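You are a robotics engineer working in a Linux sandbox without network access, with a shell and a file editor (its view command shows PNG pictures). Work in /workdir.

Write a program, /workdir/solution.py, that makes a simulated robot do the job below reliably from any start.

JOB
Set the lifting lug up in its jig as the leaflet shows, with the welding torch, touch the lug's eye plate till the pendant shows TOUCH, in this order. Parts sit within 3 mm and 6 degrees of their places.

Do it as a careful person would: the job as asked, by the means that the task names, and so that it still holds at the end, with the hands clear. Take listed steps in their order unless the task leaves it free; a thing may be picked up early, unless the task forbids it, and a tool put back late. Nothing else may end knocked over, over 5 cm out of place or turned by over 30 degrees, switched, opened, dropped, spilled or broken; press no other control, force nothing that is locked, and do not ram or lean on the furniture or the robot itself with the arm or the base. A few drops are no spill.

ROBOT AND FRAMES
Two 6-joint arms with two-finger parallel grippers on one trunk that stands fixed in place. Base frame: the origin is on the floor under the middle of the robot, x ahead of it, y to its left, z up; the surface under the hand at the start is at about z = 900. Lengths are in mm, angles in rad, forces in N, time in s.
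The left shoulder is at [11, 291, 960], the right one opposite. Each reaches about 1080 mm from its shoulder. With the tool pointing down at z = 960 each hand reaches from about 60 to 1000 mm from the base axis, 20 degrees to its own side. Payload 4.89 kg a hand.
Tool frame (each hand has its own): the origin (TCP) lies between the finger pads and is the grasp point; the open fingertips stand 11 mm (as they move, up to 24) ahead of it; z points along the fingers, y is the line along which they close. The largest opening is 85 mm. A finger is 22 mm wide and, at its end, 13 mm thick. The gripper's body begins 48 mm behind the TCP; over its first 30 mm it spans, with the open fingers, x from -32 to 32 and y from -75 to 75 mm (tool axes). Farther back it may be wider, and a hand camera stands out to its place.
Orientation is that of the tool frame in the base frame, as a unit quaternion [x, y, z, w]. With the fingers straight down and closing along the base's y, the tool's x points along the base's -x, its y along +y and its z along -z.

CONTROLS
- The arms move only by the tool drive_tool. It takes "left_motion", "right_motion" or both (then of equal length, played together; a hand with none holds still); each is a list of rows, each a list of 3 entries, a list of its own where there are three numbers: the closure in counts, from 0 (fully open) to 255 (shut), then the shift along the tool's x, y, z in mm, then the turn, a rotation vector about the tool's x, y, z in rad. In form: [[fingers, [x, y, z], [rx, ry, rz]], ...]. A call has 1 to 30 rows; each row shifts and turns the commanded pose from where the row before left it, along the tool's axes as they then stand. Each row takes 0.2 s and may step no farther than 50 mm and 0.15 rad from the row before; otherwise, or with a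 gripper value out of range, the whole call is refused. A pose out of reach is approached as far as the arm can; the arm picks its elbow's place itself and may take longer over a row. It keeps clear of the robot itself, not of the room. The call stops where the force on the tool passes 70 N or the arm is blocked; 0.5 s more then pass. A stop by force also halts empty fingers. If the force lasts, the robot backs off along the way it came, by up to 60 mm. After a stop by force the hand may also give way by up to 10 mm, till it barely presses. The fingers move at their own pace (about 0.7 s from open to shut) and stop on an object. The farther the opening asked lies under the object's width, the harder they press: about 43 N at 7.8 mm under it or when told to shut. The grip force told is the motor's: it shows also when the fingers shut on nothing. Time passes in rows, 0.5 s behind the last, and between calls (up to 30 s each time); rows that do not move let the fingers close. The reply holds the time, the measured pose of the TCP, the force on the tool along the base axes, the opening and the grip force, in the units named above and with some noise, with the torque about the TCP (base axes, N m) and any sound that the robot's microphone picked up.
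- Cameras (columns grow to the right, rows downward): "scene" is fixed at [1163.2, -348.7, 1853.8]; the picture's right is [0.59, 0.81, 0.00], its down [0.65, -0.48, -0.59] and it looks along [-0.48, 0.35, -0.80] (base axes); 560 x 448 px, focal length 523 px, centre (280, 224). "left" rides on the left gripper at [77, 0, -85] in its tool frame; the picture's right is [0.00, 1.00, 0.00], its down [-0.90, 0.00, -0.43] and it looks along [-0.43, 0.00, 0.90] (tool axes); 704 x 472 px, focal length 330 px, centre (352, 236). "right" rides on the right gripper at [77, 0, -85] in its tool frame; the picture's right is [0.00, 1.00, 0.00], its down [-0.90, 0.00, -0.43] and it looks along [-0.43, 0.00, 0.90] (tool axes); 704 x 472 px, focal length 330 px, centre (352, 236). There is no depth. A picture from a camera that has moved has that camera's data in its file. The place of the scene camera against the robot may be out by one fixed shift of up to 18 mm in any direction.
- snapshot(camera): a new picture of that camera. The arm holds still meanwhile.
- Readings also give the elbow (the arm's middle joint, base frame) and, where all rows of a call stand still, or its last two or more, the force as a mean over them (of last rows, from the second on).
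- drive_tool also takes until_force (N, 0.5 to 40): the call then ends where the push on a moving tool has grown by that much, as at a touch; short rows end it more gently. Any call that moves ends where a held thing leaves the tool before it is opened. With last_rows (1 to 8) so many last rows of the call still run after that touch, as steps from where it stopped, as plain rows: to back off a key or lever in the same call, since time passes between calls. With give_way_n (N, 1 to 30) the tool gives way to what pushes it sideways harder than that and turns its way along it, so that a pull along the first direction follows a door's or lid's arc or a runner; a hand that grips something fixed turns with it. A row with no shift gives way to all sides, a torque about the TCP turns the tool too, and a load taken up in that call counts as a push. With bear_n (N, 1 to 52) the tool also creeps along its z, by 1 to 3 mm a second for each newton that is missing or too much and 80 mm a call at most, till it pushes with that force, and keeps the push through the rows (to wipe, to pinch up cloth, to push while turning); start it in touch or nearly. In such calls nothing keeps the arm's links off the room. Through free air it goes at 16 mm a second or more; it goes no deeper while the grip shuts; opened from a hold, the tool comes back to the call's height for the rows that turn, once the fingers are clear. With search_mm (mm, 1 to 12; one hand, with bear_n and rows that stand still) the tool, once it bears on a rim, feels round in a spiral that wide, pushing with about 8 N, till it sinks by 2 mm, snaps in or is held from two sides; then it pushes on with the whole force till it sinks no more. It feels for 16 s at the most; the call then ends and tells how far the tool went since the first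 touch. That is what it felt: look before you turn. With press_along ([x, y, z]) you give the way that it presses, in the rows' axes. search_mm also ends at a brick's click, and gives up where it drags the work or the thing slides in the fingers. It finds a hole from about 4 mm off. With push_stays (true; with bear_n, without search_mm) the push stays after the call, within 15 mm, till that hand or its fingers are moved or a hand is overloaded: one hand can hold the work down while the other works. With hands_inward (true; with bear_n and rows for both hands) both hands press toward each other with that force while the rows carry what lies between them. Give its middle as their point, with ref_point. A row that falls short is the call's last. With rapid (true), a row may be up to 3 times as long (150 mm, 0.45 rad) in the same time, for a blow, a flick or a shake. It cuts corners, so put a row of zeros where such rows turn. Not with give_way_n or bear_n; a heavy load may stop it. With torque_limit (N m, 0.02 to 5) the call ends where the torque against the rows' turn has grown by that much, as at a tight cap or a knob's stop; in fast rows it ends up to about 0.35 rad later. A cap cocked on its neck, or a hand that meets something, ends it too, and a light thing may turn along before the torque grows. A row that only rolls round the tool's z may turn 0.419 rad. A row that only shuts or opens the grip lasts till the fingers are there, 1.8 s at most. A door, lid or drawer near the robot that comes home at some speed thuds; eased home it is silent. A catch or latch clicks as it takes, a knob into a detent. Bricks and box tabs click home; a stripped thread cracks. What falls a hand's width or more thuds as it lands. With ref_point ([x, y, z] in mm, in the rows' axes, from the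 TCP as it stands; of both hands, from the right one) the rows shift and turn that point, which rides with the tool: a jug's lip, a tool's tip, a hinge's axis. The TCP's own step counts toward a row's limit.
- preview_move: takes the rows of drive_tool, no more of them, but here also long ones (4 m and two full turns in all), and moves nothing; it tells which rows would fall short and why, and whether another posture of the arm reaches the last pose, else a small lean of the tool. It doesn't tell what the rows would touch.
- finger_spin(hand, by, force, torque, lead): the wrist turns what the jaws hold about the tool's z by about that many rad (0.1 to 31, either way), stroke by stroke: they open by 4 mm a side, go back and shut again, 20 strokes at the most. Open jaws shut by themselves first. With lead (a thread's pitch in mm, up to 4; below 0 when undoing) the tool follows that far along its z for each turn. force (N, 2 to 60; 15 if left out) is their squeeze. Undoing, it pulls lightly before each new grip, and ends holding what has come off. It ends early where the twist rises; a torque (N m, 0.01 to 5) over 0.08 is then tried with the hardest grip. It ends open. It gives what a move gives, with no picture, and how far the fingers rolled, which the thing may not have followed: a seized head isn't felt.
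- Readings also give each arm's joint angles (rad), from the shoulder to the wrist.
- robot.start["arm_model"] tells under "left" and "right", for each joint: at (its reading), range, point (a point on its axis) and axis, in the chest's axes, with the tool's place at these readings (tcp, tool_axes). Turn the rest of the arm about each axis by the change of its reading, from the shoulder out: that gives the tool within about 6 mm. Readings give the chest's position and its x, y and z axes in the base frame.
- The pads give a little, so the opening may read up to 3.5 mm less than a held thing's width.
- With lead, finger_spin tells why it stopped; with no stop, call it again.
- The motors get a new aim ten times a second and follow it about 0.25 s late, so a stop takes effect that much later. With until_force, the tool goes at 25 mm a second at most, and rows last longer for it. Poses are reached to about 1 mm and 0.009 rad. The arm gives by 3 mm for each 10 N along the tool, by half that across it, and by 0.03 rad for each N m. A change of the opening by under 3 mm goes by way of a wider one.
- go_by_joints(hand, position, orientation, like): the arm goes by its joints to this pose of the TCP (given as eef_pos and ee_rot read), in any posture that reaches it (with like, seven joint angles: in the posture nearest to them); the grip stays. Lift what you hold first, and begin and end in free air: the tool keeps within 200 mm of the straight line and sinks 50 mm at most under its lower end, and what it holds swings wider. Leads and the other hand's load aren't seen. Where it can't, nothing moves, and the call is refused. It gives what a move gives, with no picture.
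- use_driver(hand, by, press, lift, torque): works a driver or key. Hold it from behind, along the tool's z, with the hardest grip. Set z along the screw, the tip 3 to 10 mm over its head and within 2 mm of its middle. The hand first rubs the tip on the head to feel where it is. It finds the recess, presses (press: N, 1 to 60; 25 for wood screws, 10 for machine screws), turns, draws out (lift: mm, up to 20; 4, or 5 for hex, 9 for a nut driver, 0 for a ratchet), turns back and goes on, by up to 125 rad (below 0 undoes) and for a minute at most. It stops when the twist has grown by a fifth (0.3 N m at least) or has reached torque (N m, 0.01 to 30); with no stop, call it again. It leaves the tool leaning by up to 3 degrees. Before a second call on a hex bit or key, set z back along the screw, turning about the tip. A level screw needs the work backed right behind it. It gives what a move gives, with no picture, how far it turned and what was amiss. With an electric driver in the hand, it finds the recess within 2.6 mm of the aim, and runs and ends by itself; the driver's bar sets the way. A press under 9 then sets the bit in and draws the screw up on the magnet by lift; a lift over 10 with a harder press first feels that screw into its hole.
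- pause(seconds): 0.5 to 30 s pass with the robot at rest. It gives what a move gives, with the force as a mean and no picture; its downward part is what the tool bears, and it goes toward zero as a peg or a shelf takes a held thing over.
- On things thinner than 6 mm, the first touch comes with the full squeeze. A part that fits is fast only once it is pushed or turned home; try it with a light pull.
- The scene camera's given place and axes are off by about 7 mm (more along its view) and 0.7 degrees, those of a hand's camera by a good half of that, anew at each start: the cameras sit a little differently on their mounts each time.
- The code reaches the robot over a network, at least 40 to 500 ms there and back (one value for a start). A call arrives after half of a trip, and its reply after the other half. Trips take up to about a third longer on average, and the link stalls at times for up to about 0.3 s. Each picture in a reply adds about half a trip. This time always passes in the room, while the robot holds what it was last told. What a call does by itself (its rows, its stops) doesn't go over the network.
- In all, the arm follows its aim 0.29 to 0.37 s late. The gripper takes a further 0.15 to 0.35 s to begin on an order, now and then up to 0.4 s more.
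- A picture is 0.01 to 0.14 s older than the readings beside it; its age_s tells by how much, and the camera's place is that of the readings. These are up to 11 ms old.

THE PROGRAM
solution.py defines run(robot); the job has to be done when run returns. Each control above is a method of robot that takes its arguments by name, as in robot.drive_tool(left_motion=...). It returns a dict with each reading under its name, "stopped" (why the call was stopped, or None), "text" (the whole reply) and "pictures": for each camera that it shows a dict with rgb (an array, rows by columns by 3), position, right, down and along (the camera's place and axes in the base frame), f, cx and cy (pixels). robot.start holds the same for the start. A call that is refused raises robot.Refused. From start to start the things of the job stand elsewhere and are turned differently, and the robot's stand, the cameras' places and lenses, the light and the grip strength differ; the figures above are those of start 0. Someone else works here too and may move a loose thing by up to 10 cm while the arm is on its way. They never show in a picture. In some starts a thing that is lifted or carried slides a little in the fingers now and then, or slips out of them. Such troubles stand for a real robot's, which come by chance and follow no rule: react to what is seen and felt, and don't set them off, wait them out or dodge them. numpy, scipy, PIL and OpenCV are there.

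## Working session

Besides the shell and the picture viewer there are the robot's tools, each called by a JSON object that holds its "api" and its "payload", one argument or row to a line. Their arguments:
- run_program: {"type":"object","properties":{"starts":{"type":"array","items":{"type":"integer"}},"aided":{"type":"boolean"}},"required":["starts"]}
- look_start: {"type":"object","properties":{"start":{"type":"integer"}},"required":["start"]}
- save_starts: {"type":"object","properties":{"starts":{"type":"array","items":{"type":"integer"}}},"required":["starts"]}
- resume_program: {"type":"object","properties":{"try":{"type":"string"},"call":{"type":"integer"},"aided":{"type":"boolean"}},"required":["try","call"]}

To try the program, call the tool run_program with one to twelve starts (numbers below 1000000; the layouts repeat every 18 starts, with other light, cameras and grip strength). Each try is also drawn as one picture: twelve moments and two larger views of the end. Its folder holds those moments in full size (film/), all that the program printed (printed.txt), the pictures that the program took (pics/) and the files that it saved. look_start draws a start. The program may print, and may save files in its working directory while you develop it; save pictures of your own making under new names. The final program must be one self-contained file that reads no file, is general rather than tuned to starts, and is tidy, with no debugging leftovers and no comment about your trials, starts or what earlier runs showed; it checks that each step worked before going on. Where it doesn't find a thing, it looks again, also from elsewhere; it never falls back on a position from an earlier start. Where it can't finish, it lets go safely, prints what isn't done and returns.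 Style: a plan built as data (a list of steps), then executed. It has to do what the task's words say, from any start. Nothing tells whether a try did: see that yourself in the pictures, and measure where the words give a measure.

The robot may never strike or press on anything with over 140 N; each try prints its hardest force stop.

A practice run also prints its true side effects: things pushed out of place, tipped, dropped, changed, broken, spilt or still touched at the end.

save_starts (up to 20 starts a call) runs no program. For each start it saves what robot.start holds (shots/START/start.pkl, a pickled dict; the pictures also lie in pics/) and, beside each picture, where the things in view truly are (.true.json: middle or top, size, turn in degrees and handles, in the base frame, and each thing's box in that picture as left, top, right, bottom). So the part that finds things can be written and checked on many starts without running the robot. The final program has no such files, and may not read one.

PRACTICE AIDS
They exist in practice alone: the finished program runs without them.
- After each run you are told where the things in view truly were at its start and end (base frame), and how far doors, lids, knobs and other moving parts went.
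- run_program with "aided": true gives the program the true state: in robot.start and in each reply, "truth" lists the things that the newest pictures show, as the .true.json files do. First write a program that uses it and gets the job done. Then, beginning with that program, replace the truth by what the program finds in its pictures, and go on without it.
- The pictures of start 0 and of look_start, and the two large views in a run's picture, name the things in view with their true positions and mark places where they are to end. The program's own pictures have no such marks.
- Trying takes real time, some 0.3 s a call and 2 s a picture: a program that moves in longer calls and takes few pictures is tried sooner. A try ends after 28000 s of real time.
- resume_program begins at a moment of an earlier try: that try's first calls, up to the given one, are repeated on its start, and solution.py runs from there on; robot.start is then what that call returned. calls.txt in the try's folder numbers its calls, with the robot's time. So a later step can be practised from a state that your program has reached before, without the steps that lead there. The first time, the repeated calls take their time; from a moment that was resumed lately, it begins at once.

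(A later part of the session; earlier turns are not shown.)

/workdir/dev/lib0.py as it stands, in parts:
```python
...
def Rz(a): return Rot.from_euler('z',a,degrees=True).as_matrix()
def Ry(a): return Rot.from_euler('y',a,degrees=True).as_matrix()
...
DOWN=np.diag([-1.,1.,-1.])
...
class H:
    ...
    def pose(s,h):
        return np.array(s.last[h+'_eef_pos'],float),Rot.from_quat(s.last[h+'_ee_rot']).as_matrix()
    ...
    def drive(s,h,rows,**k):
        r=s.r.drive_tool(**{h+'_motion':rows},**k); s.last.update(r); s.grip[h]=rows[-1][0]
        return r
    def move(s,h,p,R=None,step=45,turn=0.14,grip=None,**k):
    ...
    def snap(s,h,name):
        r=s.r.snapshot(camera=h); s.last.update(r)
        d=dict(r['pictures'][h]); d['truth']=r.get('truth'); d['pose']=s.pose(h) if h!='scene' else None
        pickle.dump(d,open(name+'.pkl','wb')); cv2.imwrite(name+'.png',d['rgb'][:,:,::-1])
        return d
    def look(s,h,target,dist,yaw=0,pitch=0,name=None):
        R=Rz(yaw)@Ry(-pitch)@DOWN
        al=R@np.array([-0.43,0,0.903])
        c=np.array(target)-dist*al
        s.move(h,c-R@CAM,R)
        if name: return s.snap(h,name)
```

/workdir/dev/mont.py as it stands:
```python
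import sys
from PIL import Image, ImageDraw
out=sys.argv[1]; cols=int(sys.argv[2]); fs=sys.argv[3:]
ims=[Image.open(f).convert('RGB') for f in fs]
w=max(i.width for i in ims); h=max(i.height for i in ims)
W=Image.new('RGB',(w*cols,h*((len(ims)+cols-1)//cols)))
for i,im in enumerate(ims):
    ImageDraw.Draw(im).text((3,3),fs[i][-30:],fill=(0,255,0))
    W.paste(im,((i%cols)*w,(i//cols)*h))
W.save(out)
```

View /tmp/m1.png

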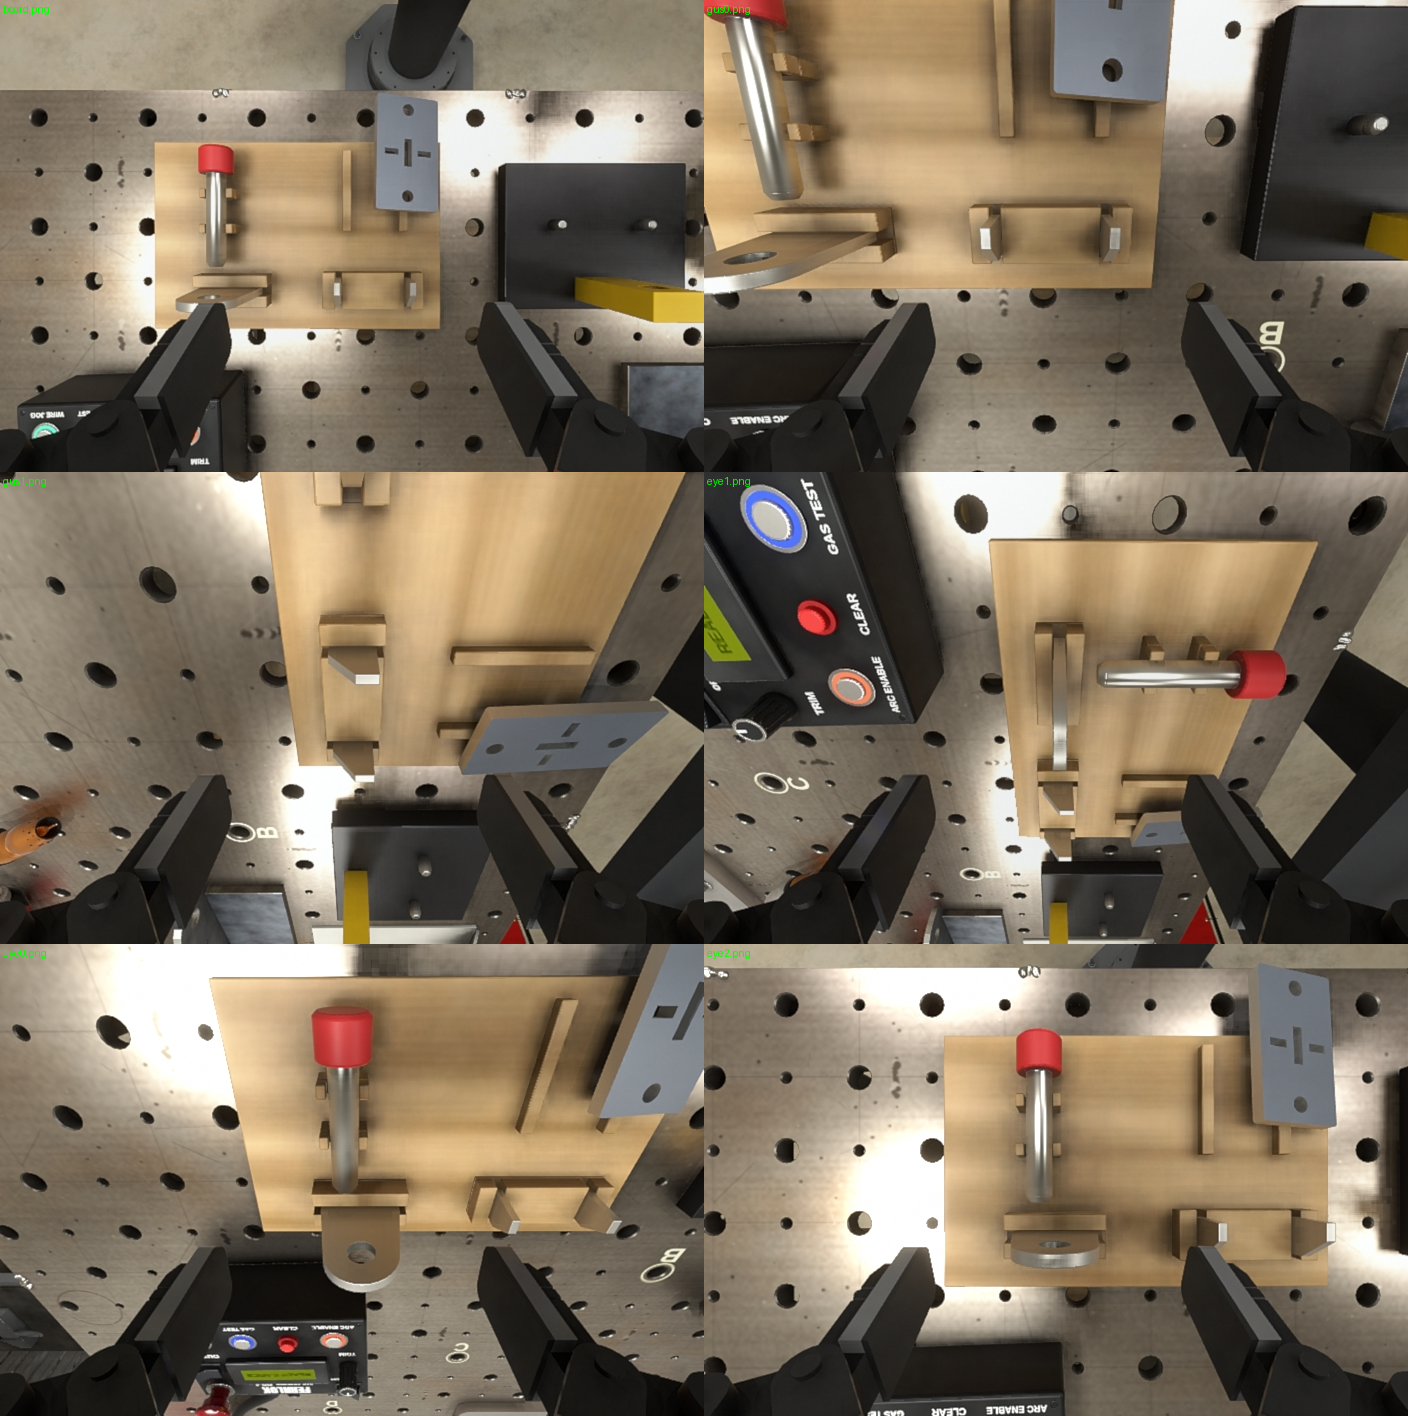

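View /tmp/m2.png

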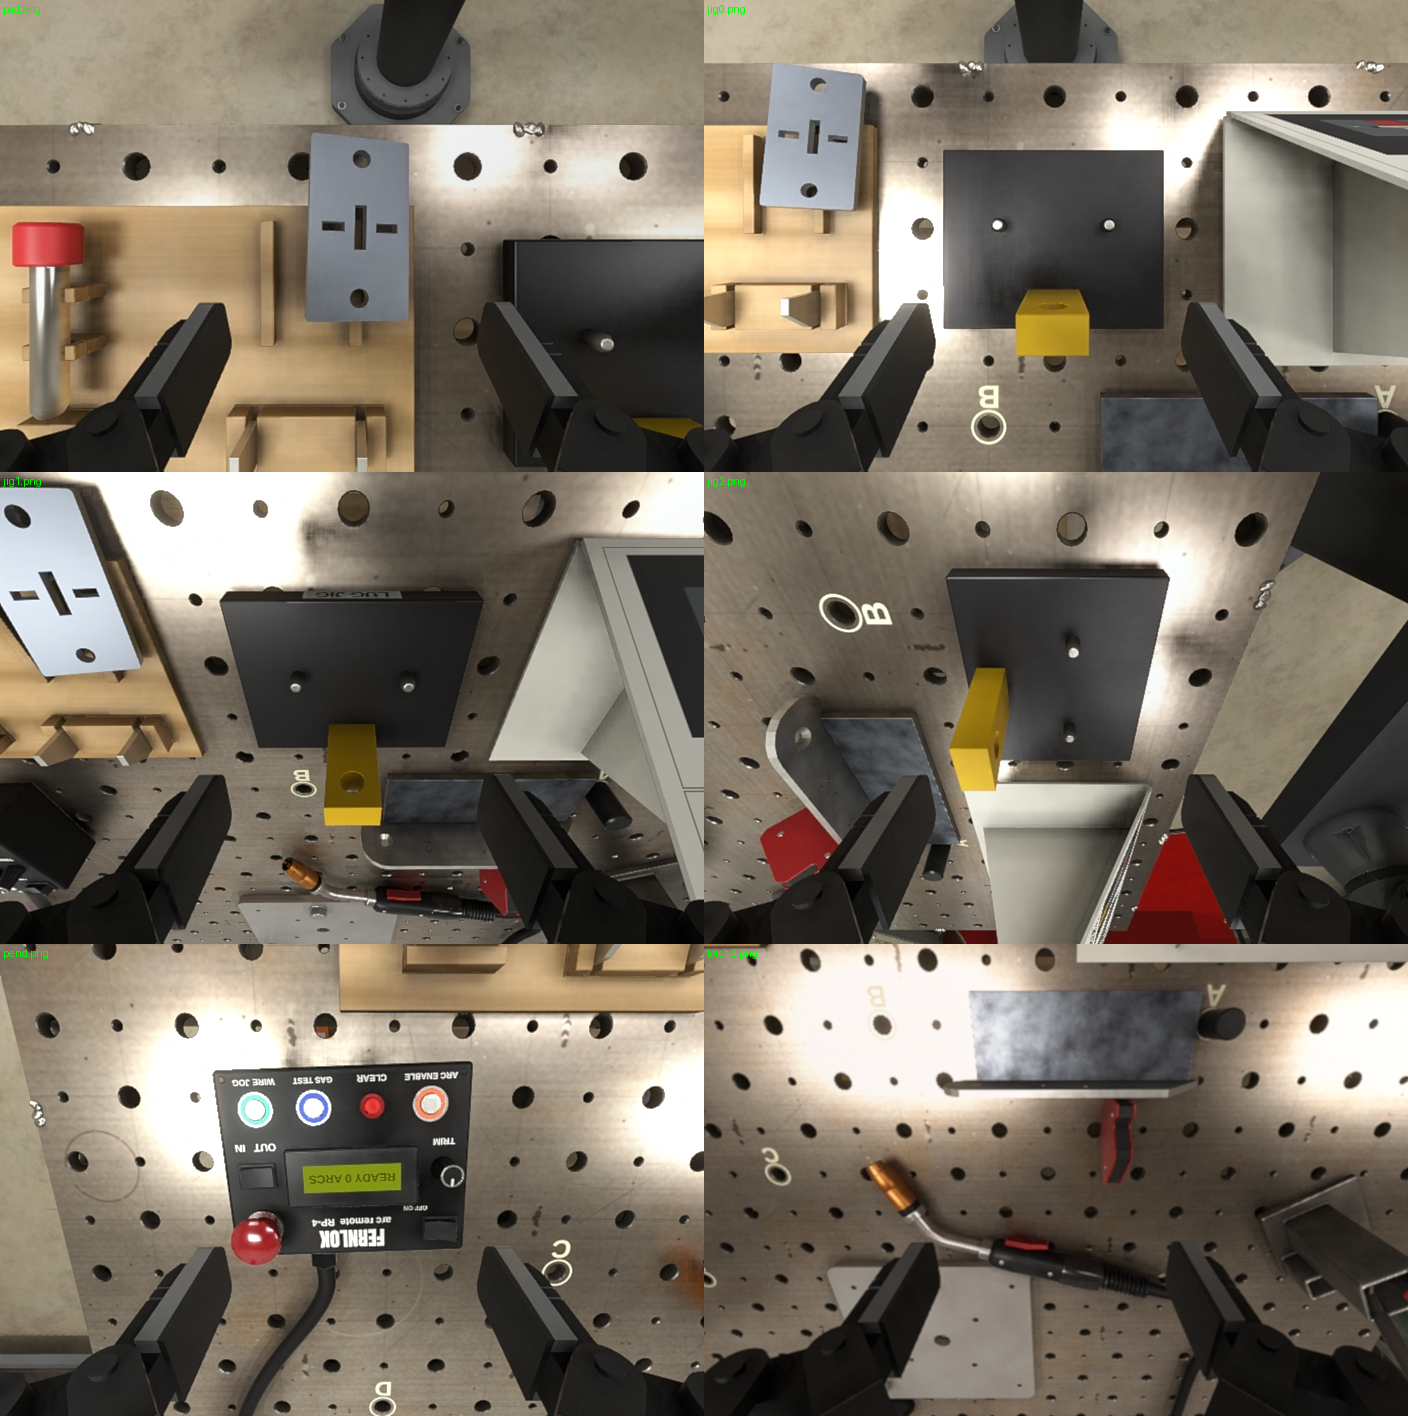

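```bash
cd /workdir
cat > dev/cal0.py <<'E'
import sys,pickle,numpy as np,cv2,glob
from scipy.spatial.transform import Rotation as Rot
from scipy.optimize import least_squares
from scipy.ndimage import map_coordinates, gaussian_filter
def cam(d,x=np.zeros(8)):
    R=np.array([d['right'],d['down'],d['along']],float).T
    u,_,vt=np.linalg.svd(R); R=u@vt
    return np.array(d['position'])+R@x[:3], R@Rot.from_rotvec(x[3:6]).as_matrix(), d['f']*(1+x[6]), x[7]
def proj(d,P,x=np.zeros(8)):
    c,R,f,k=cam(d,x); q=(P-c)@R; n=q[...,:2]/q[...,2:]
    n=n*(1+k*(n**2).sum(-1,keepdims=True))
    return n*f+[d['cx']-.5,d['cy']-.5]
def rect(d,x0,x1,y0,y1,s,z=900,x=np.zeros(8)):
    X,Y=np.meshgrid(np.arange(x0,x1,s),np.arange(y0,y1,s),indexing='ij')
    uv=proj(d,np.stack([X,Y,np.full_like(X,z)],-1).astype(float),x).astype(np.float32)
    return cv2.remap(d['rgb'],uv[...,0],uv[...,1],cv2.INTER_CUBIC)
if __name__=='__main__':
    for n in ['jig0','board']:
        d=pickle.load(open(f'runs/003_start2/{n}.pkl','rb'))
        print({k:v for k,v in d.items() if k not in('rgb','truth')})
        p,R=d['pose']; c,Rc,_,_=cam(d); print(R.T@(c-p), R.T@Rc)
    print(d['truth'][:2])
    im=rect(d,400,800,-500,100,0.5)
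    for i in range(0,800,100): im[i,:,1]=255
    for i in range(0,1200,100): im[:,i,1]=255
    cv2.imwrite('/tmp/r.png',im[...,::-1])
E
python3 dev/cal0.py
```

```text
{'position': array([ 582.9,   17. , 1161.8]), 'right': array([-5.e-04,  1.e+00, -9.e-04]), 'down': array([1.e+00, 5.e-04, 5.e-03]), 'along': array([ 5.e-03, -9.e-04, -1.e+00]), 'f': 329.6, 'cx': 352.0, 'cy': 236.0, 'age_s': 0.047, 'pose': (array([ 616.4,   17.2, 1052.1]), array([[-9.05790534e-01, -4.34145004e-04, -4.23725524e-01],
       [ 4.34145004e-04,  9.99997999e-01, -1.95265219e-03],
       [ 4.23725524e-01, -1.95265219e-03, -9.05788533e-01]]))}
[ 76.82658608  -0.39966169 -85.16980652] [[ 5.03118502e-04 -9.03660376e-01 -4.28249544e-01]
 [ 9.99999445e-01  5.83402185e-05  1.05171969e-03]
 [-9.25413241e-04 -4.28249835e-01  9.03659904e-01]]
{'position': array([ 583.6, -199.5, 1215.3]), 'right': array([-0.0021,  1.    , -0.002 ]), 'down': array([0.9999, 0.0022, 0.0098]), 'along': array([ 0.0098, -0.0019, -0.9999]), 'f': 329.6, 'cx': 352.0, 'cy': 236.0, 'age_s': 0.022, 'pose': (array([ 617.4, -199. , 1106.9]), array([[-0.90761812, -0.00281187, -0.41978738],
       [-0.00109317,  0.99999001, -0.00433471],
       [ 0.41979538, -0.00347536, -0.90761212]]))}
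[ 76.18385765  -0.7816832  -84.19417322] [[ 2.66317798e-05 -9.03461437e-01 -4.28669374e-01]
 [ 9.99998628e-01 -6.86001884e-04  1.50794069e-03]
 [-1.65643426e-03 -4.28668826e-01  9.03460179e-01]]
[{'name': 'lug jig', 'centre': [585.0, 15.0, 946.0], 'size': [160.0, 130.0, 92.0], 'yaw': -90.0, 'tilt': 0, 'foot_top_z': [900.0, 992.0]}, {'name': 'slotted pad', 'centre': [514.0, -153.0, 920.0], 'size': [100.0, 56.0, 8.0], 'yaw': 179.0, 'tilt': 14, 'foot_top_z': [905.0, 934.0]}]
```

View /tmp/r.png

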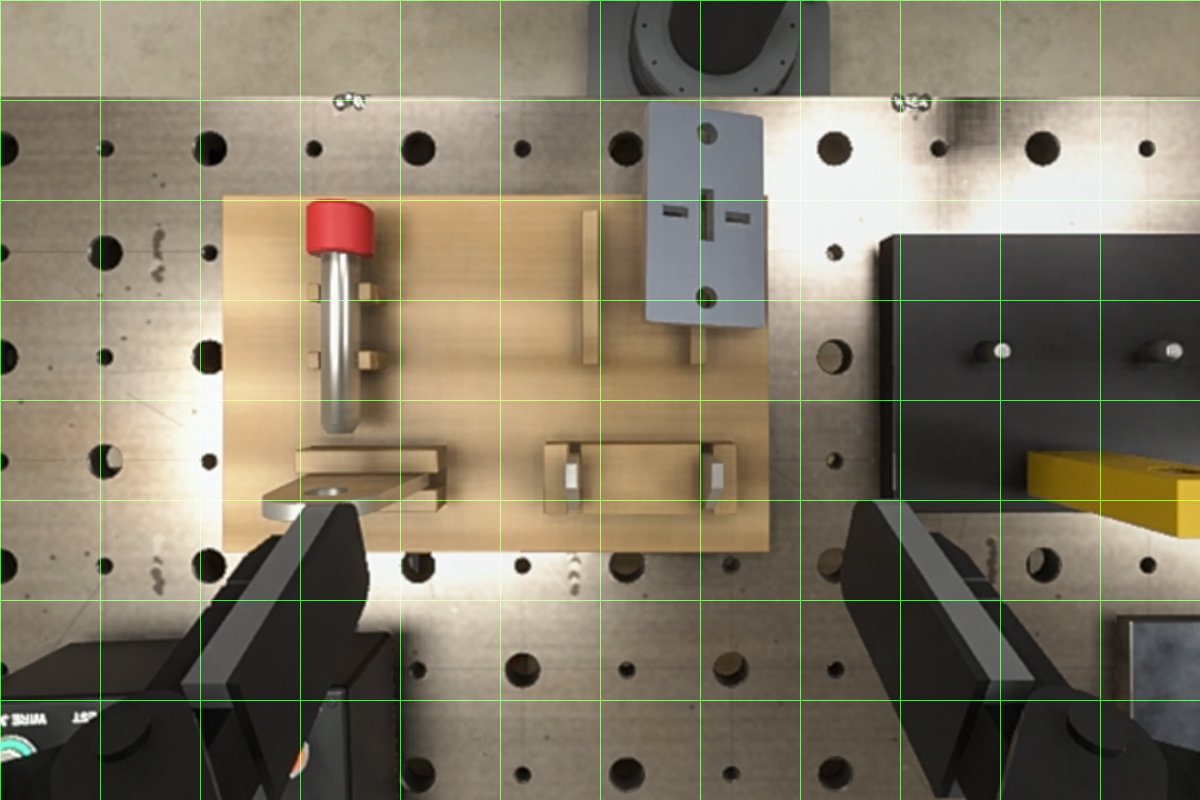

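```bash
cd /workdir; cat > dev/cal1.py <<'E'
import sys; sys.path.insert(0,'dev')
from cal0 import *
def holes(d,x=np.zeros(8)):
    g=d['rgb'].astype(np.float32).mean(2)
    c,R,f,k=cam(d,x)
    ctr=c+R[:,2]*(900-c[2])/R[2,2]
    x0,y0=ctr[0]-300,ctr[1]-330
    im=rect(d,x0,x0+600,y0,y0+660,1.0,900,x).astype(np.float32).mean(2)
    L=np.log(im+10)
    out=[]
    for r in (4,8):
        yy,xx=np.mgrid[-14:15,-14:15]; rr=np.hypot(xx,yy)
        inn=(rr<r-0.5).astype(np.float32); ring=((rr>r+1.5)&(rr<r+4.5)).astype(np.float32)
        mi=cv2.filter2D(L,-1,inn/inn.sum()); mo=cv2.filter2D(L,-1,ring/ring.sum())
        sd=np.sqrt(np.maximum(cv2.filter2D(L*L,-1,ring/ring.sum())-mo*mo,0))
        sc=mo-mi-3*sd
        pk=np.argwhere((sc==cv2.dilate(sc,np.ones((15,15))))&(sc>0.2))
        for i,j in pk:
            C=np.array([x0+i,y0+j,900.]); a=np.linspace(0,2*np.pi,32,endpoint=False); u=np.stack([np.cos(a),np.sin(a),0*a],1)
            rad=r
            for it in range(3):
                t=np.linspace(-2.5,2.5,41)
                uv=proj(d,C+u[:,None]*(rad+t)[None,:,None],x)
                if uv.min()<1 or uv[...,0].max()>702 or uv[...,1].max()>470: break
                pr=map_coordinates(g,[uv[...,1],uv[...,0]],order=1)
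                gr=np.gradient(gaussian_filter(pr,(0,2)),axis=1); m=gr.argmax(1); w=np.clip(gr-0.6*gr.max(1,keepdims=True),0,None)*(abs(np.arange(41)-m[:,None])<10)+1e-9
                e=rad+(w*t).sum(1)/w.sum(1)
                A=np.c_[u[:,:2],np.ones(32)]; s=np.linalg.lstsq(A,e,rcond=None)[0]; res=(A@s-e).std()
                C[:2]+=s[:2]; rad=s[2]
            else:
                if res<0.2 and abs(rad-r)<1 and np.linalg.norm(C-c)<420: out.append((*proj(d,C,x),r,rad,res,*C[:2]))
    return np.array(out)
def ground(d,uv,x,z=900):
    c,R,f,k=cam(d,x); n=(uv-[d['cx']-.5,d['cy']-.5])/f
    m=n.copy()
    for _ in range(5): m=n/(1+k*(m**2).sum(-1,keepdims=True))
    v=np.c_[m,np.ones(len(m))]@R.T
    return c+v*((z-c[2])/v[:,2])[:,None]
def calib(ds,free,verbose=True):
    Hs=[holes(d) for d in ds]
    ph=np.angle(np.exp(2j*np.pi*Hs[0][np.argsort(np.linalg.norm(Hs[0][:,5:7]-ds[0]['position'][:2],axis=1))[:6],5:7]/50).sum(0))*50/2/np.pi
    c0=np.array(ds[0]['position'][:2]); org=ph+50*np.round((c0-ph)/50)
    x=np.zeros(15); x[8:10]=org
    def G(x,ij):
        p=np.c_[ij*(50+x[12]),np.zeros(len(ij))]
        return Rot.from_rotvec([x[13],x[14],x[11]]).apply(p)+[x[8],x[9],900+x[10]]
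    for it in range(3):
        IJ=[np.round((ground(d,h[:,:2],x)[:,:2]-x[8:10])/(50+x[12])) for d,h in zip(ds,Hs)]
        def res(y):
            xx=x.copy(); xx[free]=y
            return np.concatenate([(proj(d,G(xx,ij),xx)-h[:,:2]).ravel() for d,h,ij in zip(ds,Hs,IJ)])
        s=least_squares(res,x[free],loss='cauchy',f_scale=[3,1,.5][it],x_scale='jac'); x[free]=s.x
    np.set_printoptions(precision=3,suppress=True,linewidth=150)
    if verbose:
      print('t',x[:3],'rot',np.degrees(x[3:6]),'f',x[6].round(4),'k',x[7].round(4),'org',x[8:11],'yaw',np.degrees(x[[13,14,11]]),'pitch',x[12].round(3))
      for d,h,ij in zip(ds,Hs,IJ):
        r=proj(d,G(x,ij),x)-h[:,:2]; ok=np.linalg.norm(r,axis=1)<3
        print(len(h),ok.sum(),r[ok].mean(0),r[ok].std(0),'rad',np.median(h[h[:,2]==4,3]).round(2),np.median(h[h[:,2]==8,3]).round(2))
    return x
if __name__=='__main__':
    ds=[pickle.load(open(f'runs/003_start2/{n}.pkl','rb')) for n in 'board gus0 gus1 eye1 eye0 eye2 pad jig0 jig1 jig2 pend'.split()]
    calib(ds,[0,1,2,3,4,5,8,9,10,11])
    calib(ds,[0,1,2,3,4,5,6,7,8,9,10,11])
    calib(ds,list(range(15)))
E
python3 dev/cal1.py
```

```text
t [-1.235 -1.242 11.238] rot [0.088 0.22  0.017] f 0.0 k 0.0 org [ 577.186 -187.495    0.972] yaw [0.    0.    0.042] pitch 0.0
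10 10 [-0.128  0.357] [0.295 0.203] rad 4.09 8.66
2 2 [ 0.597 -1.169] [0.827 0.922] rad 4.34 nan
1 1 [-0.197 -0.012] [0. 0.] rad 4.48 nan
3 2 [-0.08   2.217] [0.013 0.552] rad 4.32 8.97
1 0 [nan nan] [nan nan] rad 4.27 nan
10 10 [ 2.501 -0.224] [0.264 0.325] rad 4.27 8.85
5 5 [-0.33  1.94] [0.454 0.142] rad 4.4 8.94
9 0 [nan nan] [nan nan] rad 4.21 8.9
5 0 [nan nan] [nan nan] rad 4.3 8.87
4 0 [nan nan] [nan nan] rad 4.39 8.85
14 0 [nan nan] [nan nan] rad 4.22 8.86
t [-0.005 -0.316 16.19 ] rot [0.694 0.324 0.09 ] f -0.0293 k -0.0043 org [ 575.289 -187.052    3.067] yaw [0.   0.   0.11] pitch 0.0
10 7 [-0.9    1.215] [0.747 0.942] rad 4.09 8.66
2 1 [-2.544  0.339] [0. 0.] rad 4.34 nan
1 0 [nan nan] [nan nan] rad 4.48 nan
3 0 [nan nan] [nan nan] rad 4.32 8.97
1 1 [-0.172  0.27 ] [0. 0.] rad 4.27 nan
10 10 [ 0.587 -0.222] [0.537 0.503] rad 4.27 8.85
5 4 [-1.968  0.132] [0.422 0.277] rad 4.4 8.94
9 0 [nan nan] [nan nan] rad 4.21 8.9
5 0 [nan nan] [nan nan] rad 4.3 8.87
4 4 [-0.229 -0.187] [0.533 0.598] rad 4.39 8.85
14 2 [-0.081 -2.575] [0.386 0.236] rad 4.22 8.86
t [-0.926 -1.179  7.725] rot [0.195 0.069 0.061] f 0.0008 k -0.0002 org [ 576.513 -187.875    0.191] yaw [ 0.037  0.008 -0.016] pitch 0.8
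10 10 [-0.07   0.232] [0.147 0.073] rad 4.09 8.66
2 2 [ 0.117 -0.047] [0.007 0.115] rad 4.34 nan
1 1 [0.15  0.173] [0. 0.] rad 4.48 nan
3 3 [-0.069 -0.169] [0.047 0.028] rad 4.32 8.97
1 1 [-0.161 -0.049] [0. 0.] rad 4.27 nan
10 10 [-0.098 -0.163] [0.082 0.079] rad 4.27 8.85
5 5 [0.04  0.093] [0.136 0.027] rad 4.4 8.94
9 9 [ 0.168 -0.05 ] [0.129 0.092] rad 4.21 8.9
5 5 [-0.268  0.076] [0.237 0.078] rad 4.3 8.87
4 4 [-0.023  0.01 ] [0.069 0.147] rad 4.39 8.85
14 14 [ 0.096 -0.015] [0.087 0.08 ] rad 4.22 8.86
numpy/_core/fromnumeric.py:3860: RuntimeWarning: Mean of empty slice.
  return _methods._mean(a, axis=axis, dtype=dtype,
numpy/_core/_methods.py:144: RuntimeWarning: invalid value encountered in scalar divide
  ret = ret.dtype.type(ret / rcount)
/workdir/dev/cal1.py:58: RuntimeWarning: Mean of empty slice.
  print(len(h),ok.sum(),r[ok].mean(0),r[ok].std(0),'rad',np.median(h[h[:,2]==4,3]).round(2),np.median(h[h[:,2]==8,3]).round(2))
numpy/_core/_methods.py:136: RuntimeWarning: invalid value encountered in divide
  ret = um.true_divide(
numpy/_core/_methods.py:222: RuntimeWarning: Degrees of freedom <= 0 for slice
  ret = _var(a, axis=axis, dtype=dtype, out=out, ddof=ddof,
numpy/_core/_methods.py:180: RuntimeWarning: invalid value encountered in divide
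  arrmean = um.true_divide(arrmean, div, out=arrmean,
numpy/_core/_methods.py:211: RuntimeWarning: invalid value encountered in divide
  ret = um.true_divide(
```

```bash
cd /workdir; cat dev/lib0.py > solution.py; cat >> solution.py <<'E'
def run(robot):
    np.set_printoptions(precision=2,suppress=True,linewidth=150)
    h=H(robot)
    def mount(hand):
        r=robot.snapshot(camera=hand); d=r['pictures'][hand]
        p,R=h.pose(hand); Rc=np.array([d['right'],d['down'],d['along']]).T
        N=np.array([[0,1,0],[-0.9035,0,-0.4286],[-0.4286,0,0.9035]]).T
        print('   p',p,'mount',R.T@(d['position']-p),Rot.from_matrix(R.T@Rc@N.T).as_rotvec(degrees=True),'cam',d['position'],list(r.keys()))
    def pause(t=0.5):
        h.last.update(robot.pause(seconds=t))
    mount('right'); mount('left')
    h.move('left',[300,300,1330])
    h.move('right',[550,-150,1050]); mount('right')
    for i in range(3):
        pause(); mount('right')
    print(h.last['text'])
    for d in [0.3]*6+[-0.3]*6+[1,1,-1,-1,5,-5]:
        h.drive('right',[[0,[0,d,0],[0,0,0]]]); a=h.pose('right')[0]; pause(); print(d,a,h.pose('right')[0],h.last['right_ee_rot'])
    for d in [0.3]*3+[-0.3]*3+[1,-1]:
        h.drive('right',[[0,[0,0,d],[0,0,0]]]); a=h.pose('right')[0]; pause(); print(d,a,h.pose('right')[0],h.last['right_ee_rot'])
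    for d in [0.002]*3+[-0.002]*3:
        h.drive('right',[[0,[0,0,0],[0,d,0]]]); a=h.pose('right')[0]; pause(); print(d,a,h.pose('right')[0],h.last['right_ee_rot'])
    for i in range(3):
        h.drive('right',[[0,[0,0,0],[0,0,0]]]*2); print(h.pose('right')[0])
    h.move('right',[550,-100,1150],Rz(90)@DOWN); pause(); mount('right')
    h.move('right',[450,-100,1150],Rz(-50)@Ry(20)@DOWN); pause(); mount('right')
    h.move('right',[450,-100,1150],DOWN); pause(); mount('right')
    # side views of the right gripper by the left camera
    for yaw,nm in [(0,'a'),(90,'b')]:
        h.move('right',[450,-100,1150],Rz(yaw)@DOWN)
        h.look('left',[450,-100,1190],300,-90,64.6); pause()
        for g in [0,85,170,240,255]:
            h.drive('right',[[g,[0,0,0],[0,0,0]]]*6); pause()
            d=h.snap('left',f'g{nm}{g}'); d['other']=h.pose('right'); d['w']=h.last['right_width']; pickle.dump(d,open(f'g{nm}{g}.pkl','wb'))
            if yaw==0: h.snap('right',f'own{g}')
            print(g,h.last['right_width'],h.last['right_grasp_force'],h.pose('right')[0])
        h.drive('right',[[0,[0,0,0],[0,0,0]]]*4)
    for i,(y,p) in enumerate([(-90,0),(0,-25),(-45,0),(45,-10),(-130,-10)]):
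        h.look('left',[700,50,900],380,y,p); pause(); h.snap('left',f'cal{i}')
E
```

```text
(no output)
```

{"api": "run_program", "payload": {
  "starts": [2]
}}

```text
start 2: the program ran to its end; ended at 172 s after 145 calls; force stops 0; side effects: none; picture: runs/004_start2/film.png
truly, at the start (base frame, mm): lug jig middle [585.0, 15.0, 946.0], turned -90.0 degrees; slotted pad middle [514.0, -153.0, 920.0], turned 179.0 degrees; eye plate middle [633.0, -305.0, 949.0], turned -90.0 degrees; gusset middle [633.0, -152.0, 929.0], turned 0.0 degrees; gusset middle [633.0, -212.0, 929.0], turned 0.0 degrees; locating pin middle [561.0, -315.0, 930.0], turned -90.0 degrees; welding torch middle [954.0, 88.0, 917.0], turned 118.0 degrees; parts board middle [585.0, -250.0, 915.0], turned -90.0 degrees; leaflet middle [585.0, 355.0, 1033.0], turned -90.0 degrees; arc enable button middle [732.0, -324.0, 961.0], slid to -0.0 (shut 0.0, open 2.0)
truly, at the end (base frame, mm): lug jig middle [585.0, 15.0, 946.0], turned -90.0 degrees; slotted pad middle [514.0, -153.0, 920.0], turned 179.0 degrees; eye plate middle [633.0, -305.0, 949.0], turned -90.0 degrees; gusset middle [633.0, -152.0, 929.0], turned 0.0 degrees; gusset middle [633.0, -212.0, 929.0], turned 0.0 degrees; locating pin middle [561.0, -315.0, 930.0], turned -90.0 degrees; welding torch middle [954.0, 88.0, 917.0], turned 118.0 degrees; upright steel tab middle [782.0, 145.0, 929.0], turned -90.0 degrees; red welding magnet middle [830.0, 182.0, 943.0], turned 0.0 degrees; steel base plate middle [741.0, 153.0, 905.0], turned -90.0 degrees; parts board middle [585.0, -250.0, 915.0], turned -90.0 degrees; short stop pin middle [729.0, 270.0, 910.0], turned -90.0 degrees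; torch nozzle middle [887.0, -54.0, 917.0], turned 118.0 degrees; torch trigger middle [964.0, 91.0, 917.0], turned to -0.0 degrees (shut 0.0, open 9.0); leaflet middle [585.0, 355.0, 1033.0], turned -90.0 degrees; voltage trim knob middle [772.0, -314.0, 971.0], turned to -0.0 degrees (shut -90.0, open 90.0)
truly, parts that move: arc enable button slides from 0 (shut) to 2 (open) mm: -0 at the start, -0 to -0 on the way, -0 at the end; voltage trim knob turns from -90 (shut) to 90 (open) degrees: -0 at the start, -0 to -0 on the way, -0 at the end; clear button slides from 0 (shut) to 2 (open) mm: -0 at the start, -0 to -0 on the way, -0 at the end; gas test button slides from 0 (shut) to 2 (open) mm: -0 at the start, -0 to -0 on the way, -0 at the end; pendant power switch turns from -12 (shut) to 12 (open) degrees: 12 at the start, 12 to 12 on the way, 12 at the end; wire jog button slides from 0 (shut) to 2 (open) mm: -0 at the start, -0 to -0 on the way, -0 at the end; jog direction switch turns from -12 (shut) to 12 (open) degrees: -12 at the start, -12 to -12 on the way, -12 at the end; torch trigger turns from 0 (shut) to 9 (open) degrees: -0 at the start, -0 to -0 on the way, -0 at the end
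002 [ 549.5 -150.2 1049.5] [ 549.5 -150.2 1049.4] [0.0, 1.0, 0.0, 0.0]
-0.002 [ 549.5 -150.2 1049.4] [ 549.5 -150.2 1049.4] [0.0, 1.0, 0.0, 0.0]
-0.002 [ 549.5 -150.2 1049.4] [ 549.5 -150.2 1049.4] [0.0, 1.0, 0.0, 0.0]
-0.002 [ 549.5 -150.2 1049.4] [ 549.5 -150.2 1049.4] [0.0, 1.0, 0.0, 0.0]
[ 549.5 -150.2 1049.4]
[ 549.5 -150.2 1049.4]
[ 549.5 -150.2 1049.4]
move right [ 550. -100. 1150.] err [-0.2 -0.1  0.2] [-0.   -0.16  0.16] F [-1.5, -0.8, -0.3] w 85.1 None [] 84.0
   p [ 549.8 -100.4 1150. ] mount [ 77.4   -0.14 -84.7 ] [-0.04 -0.12 -0.04] cam [ 549.7 -177.8 1234.7] ['stopped', 'text', 'taken', 'pictures']
move right [ 450. -100. 1150.] err [0.1 0.  1. ] [ 0.18  0.   -0.13] F [-0.6, 0.4, -0.4] w 85.1 None [] 89.9
   p [ 450.4  -99.7 1150.8] mount [ 77.07  -0.5  -84.74] [ 0.04 -0.16  0.03] cam [ 422.1  -67.1 1256.9] ['stopped', 'text', 'taken', 'pictures']
move right [ 450. -100. 1150.] err [-0.3  0.4  0. ] [0.   0.11 0.  ] F [1.1, 0.7, 0.0] w 85.1 None [] 93.5
   p [ 449.6  -99.6 1150. ] mount [ 76.97  -0.35 -84.85] [ 0.   -0.05 -0.07] cam [ 372.8  -99.8 1235. ] ['stopped', 'text', 'taken', 'pictures']
move right [ 450. -100. 1150.] err [ 0.4 -0.1  0. ] [ 0.    0.11 -0.11] F [-1.1, -0.3, 0.3] w 85.1 None [] 96.0
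move left [ 450.    90.2 1222.8] err [-1.4  1.   1.8] [-0.08 -0.31 -0.19] F [-0.7, 0.0, 0.5] w 85.2 None [] 99.5
0 85.1 0.1 [ 450.4 -100.1 1150.1]
85 57.0 0.0 [ 450.7 -100.2 1151.1]
170 28.4 0.1 [ 450.7 -100.2 1151.1]
240 4.3 0.1 [ 450.7 -100.3 1151.1]
255 0.2 30.9 [ 450.7 -100.3 1151.1]
move right [ 450. -100. 1150.] err [-0.3  0.  -1.3] [-0.32 -0.16  0.4 ] F [0.2, -0.6, 0.2] w 85.1 None [] 126.6
move left [ 450.    90.2 1222.8] err [-0.1  0.6 -0.3] [ 0.14  0.14 -0.09] F [0.1, 0.1, 0.5] w 85.2 None [] 127.6
0 85.1 0.0 [ 449.7 -100.  1148.7]
85 57.4 0.0 [ 449.7 -100.  1148.7]
170 28.2 0.2 [ 449.7 -100.  1148.7]
240 5.1 0.1 [ 449.7 -100.  1148.7]
255 0.0 31.6 [ 449.7 -100.  1148.7]
move left [ 700.   136.4 1158.1] err [-0.2 -1.8 -2.4] [-0.08  0.08  0.16] F [-0.2, 0.8, -0.4] w 85.2 None [] 152.9
move left [ 730.8   50.  1170.5] err [-15.6  45.6  -8.8] [-10.32 -10.69 -45.98] F [0.2, -0.1, 0.0] w 85.2 None [] 156.4
move left [ 638.9  111.1 1158.1] err [-1.2 -1.  -1.6] [ 0.07  0.47 -0.28] F [-0.5, -0.7, -0.1] w 85.2 None [] 159.4
move left [ 671.5   21.5 1169.2] err [3.5 0.8 0.9] [0.3  0.07 0.44] F [0.4, 0.1, -0.5] w 85.2 None [] 164.0
move left [ 725.9   80.8 1169.2] err [ 0.3 -0.3  1.1] [-0.08 -0.29 -0.14] F [0.4, 0.6, 1.1] w 85.2 None [] 170.7
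```

```bash
cd /workdir/runs/004_start2; head -58 printed.txt | cut -c1-150; python3 ../../dev/mont.py /tmp/m1.png 2 ga0.png gb0.png ga85.png gb85.png ga240.png gb240.png own85.png own240.png
```

```text
   p [ 415.4 -228.8 1259.6] mount [ 77.1  -0.3 -85. ] [-0.03 -0.11  0.  ] cam [ 338.3 -229.1 1344.6] ['stopped', 'text', 'taken', 'pictures']
   p [ 371.6  111.4 1261.9] mount [ 75.5  -0.5 -85.6] [ 0.01 -0.07 -0.  ] cam [ 296.1  110.9 1347.5] ['stopped', 'text', 'taken', 'pictures']
move left [ 300.  300. 1330.] err [-0.5 -1.2 -0.9] [-0.34 -0.11  0.  ] F [0.2, -0.6, 0.5] w 85.2 None [] 2.3
move right [ 550. -150. 1050.] err [0.1 0.4 0.9] [-0.11  0.23  0.  ] F [-0.9, -0.2, 0.6] w 85.1 None [] 4.3
   p [ 550.1 -149.6 1050.9] mount [ 77.04  -0.47 -84.49] [-0.09 -0.2   0.01] cam [ 473.4 -149.9 1135.7] ['stopped', 'text', 'taken', 'pictures']
   p [ 550.4 -149.7 1050.9] mount [ 77.1  -0.4 -85. ] [-0.03 -0.08  0.02] cam [ 473.3 -150.1 1135.9] ['stopped', 'text', 'taken', 'pictures']
   p [ 550.4 -149.7 1050.9] mount [ 77.1  -0.4 -84.9] [-0.03 -0.08  0.02] cam [ 473.3 -150.1 1135.8] ['stopped', 'text', 'taken', 'pictures']
   p [ 550.4 -149.7 1050.9] mount [ 77.1  -0.4 -85. ] [-0.03 -0.08  0.02] cam [ 473.3 -150.1 1135.9] ['stopped', 'text', 'taken', 'pictures']
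time: 8.6
left_eef_pos: [299.9, 298.7, 1329.1]
left_ee_rot: [0.0, 1.0, 0.0, 0.0]
left_contact_force: [-0.7, 0.3, 0.4]
left_mean force: [0.08, -0.09, -0.04]
left_moment: [-0.01, -0.01, 0.01]
left_width: 85.2
left_grasp_force: 0.1
left_joint angles: [-0.054, -0.452, 0.0, 1.4, 0.948, 1.571, -0.054]
left_elbow: [-126.5, 401.3, 1339.8]
right_eef_pos: [550.4, -149.7, 1050.9]
right_ee_rot: [0.0, 1.0, 0.0, 0.0]
right_contact_force: [-1.0, 0.0, 0.6]
right_mean force: [-0.14, -0.04, 0.28]
right_moment: [-0.03, 0.01, 0.0]
right_width: 85.1
right_grasp_force: 0.2
right_joint angles: [0.262, 0.145, 0.0, 1.651, 1.796, 1.571, 0.262]
right_elbow: [120.5, -399.0, 1381.9]
chest position: [-0.1, -0.2, 959.9]
chest axes: [[1.0, 0.0, 0.0], [0.0, 1.0, 0.0], [0.0, 0.0, 1.0]]
0.3 [ 550.3 -149.7 1050. ] [ 550.2 -149.7 1050. ] [0.0, 1.0, 0.0, 0.0]
0.3 [ 550.2 -149.7 1050. ] [ 550.2 -149.7 1050. ] [0.0, 1.0, 0.0, 0.0]
0.3 [ 550.4 -148.2 1050.2] [ 550.4 -148.4 1050.3] [0.0, 1.0, 0.0, 0.0]
0.3 [ 550.4 -148.4 1050.2] [ 550.4 -148.4 1050.2] [0.0, 1.0, 0.0, 0.0]
0.3 [ 550.4 -148.4 1050.3] [ 550.4 -148.4 1050.3] [0.0, 1.0, 0.0, 0.0]
0.3 [ 550.4 -148.4 1050.2] [ 550.4 -148.4 1050.2] [0.0, 1.0, 0.0, 0.0]
-0.3 [ 550.4 -148.4 1050.2] [ 550.4 -148.4 1050.2] [0.0, 1.0, 0.0, 0.0]
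-0.3 [ 550.4 -148.4 1050.3] [ 550.4 -148.4 1050.3] [0.0, 1.0, 0.0, 0.0]
-0.3 [ 549.8 -149.5 1050.3] [ 549.8 -149.5 1050.2] [0.0, 1.0, 0.0, 0.0]
-0.3 [ 550.3 -149.6 1049.1] [ 550.2 -149.6 1049.2] [0.0, 1.0, 0.0, 0.0]
-0.3 [ 550.2 -149.6 1049.2] [ 550.2 -149.6 1049.2] [0.0, 1.0, 0.0, 0.0]
-0.3 [ 550.2 -149.6 1049.2] [ 550.2 -149.6 1049.2] [0.0, 1.0, 0.0, 0.0]
1 [ 550.2 -149.6 1049.2] [ 550.2 -149.6 1049.2] [0.0, 1.0, 0.0, 0.0]
1 [ 549.5 -149.1 1049.5] [ 549.5 -149.1 1049.4] [0.0, 1.0, 0.0, 0.0]
-1 [ 549.5 -149.1 1049.4] [ 549.5 -149.1 1049.4] [0.0, 1.0, 0.0, 0.0]
-1 [ 549.5 -150.6 1049.4] [ 549.5 -150.6 1049.3] [0.0, 1.0, 0.0, 0.0]
5 [ 550.  -145.3 1049.3] [ 550.  -145.3 1049.4] [0.0, 1.0, 0.0, 0.0]
-5 [ 549.5 -150.5 1050.6] [ 549.6 -150.5 1050.6] [0.0, 1.0, 0.0, 0.0]
0.3 [ 549.6 -150.5 1050.6] [ 549.6 -150.5 1050.6] [0.0, 1.0, 0.0, 0.0]
0.3 [ 549.6 -150.1 1049.5] [ 549.6 -150.2 1049.6] [0.0, 1.0, 0.0, 0.0]
0.3 [ 549.6 -150.2 1049.6] [ 549.6 -150.2 1049.6] [0.0, 1.0, 0.0, 0.0]
-0.3 [ 549.6 -150.2 1049.6] [ 549.6 -150.2 1049.6] [0.0, 1.0, 0.0, 0.0]
-0.3 [ 549.6 -150.2 1049.6] [ 549.6 -150.2 1049.6] [0.0, 1.0, 0.0, 0.0]
-0.3 [ 550.1 -149.5 1050.2] [ 550.1 -149.5 1050.2] [0.0, 1.0, 0.0, 0.0]
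1 [ 550.2 -149.6 1048.3] [ 550.1 -149.6 1048.4] [0.0, 1.0, 0.0, 0.0]
-1 [ 550.1 -149.6 1049.3] [ 550.1 -149.6 1049.3] [0.0, 1.0, 0.0, 0.0]
0.002 [ 550.7 -150.2 1049.5] [ 550.8 -150.2 1049.5] [0.0, 1.0, 0.0, 0.0]
0.002 [ 550.8 -150.2 1049.5] [ 550.8 -150.2 1049.5] [0.0, 1.0, 0.0, 0.0]
0.002 [ 549.5 -150.2 1049.5] [ 549.5 -150.2 1049.4] [0.0, 1.0, 0.0, 0.0]
```

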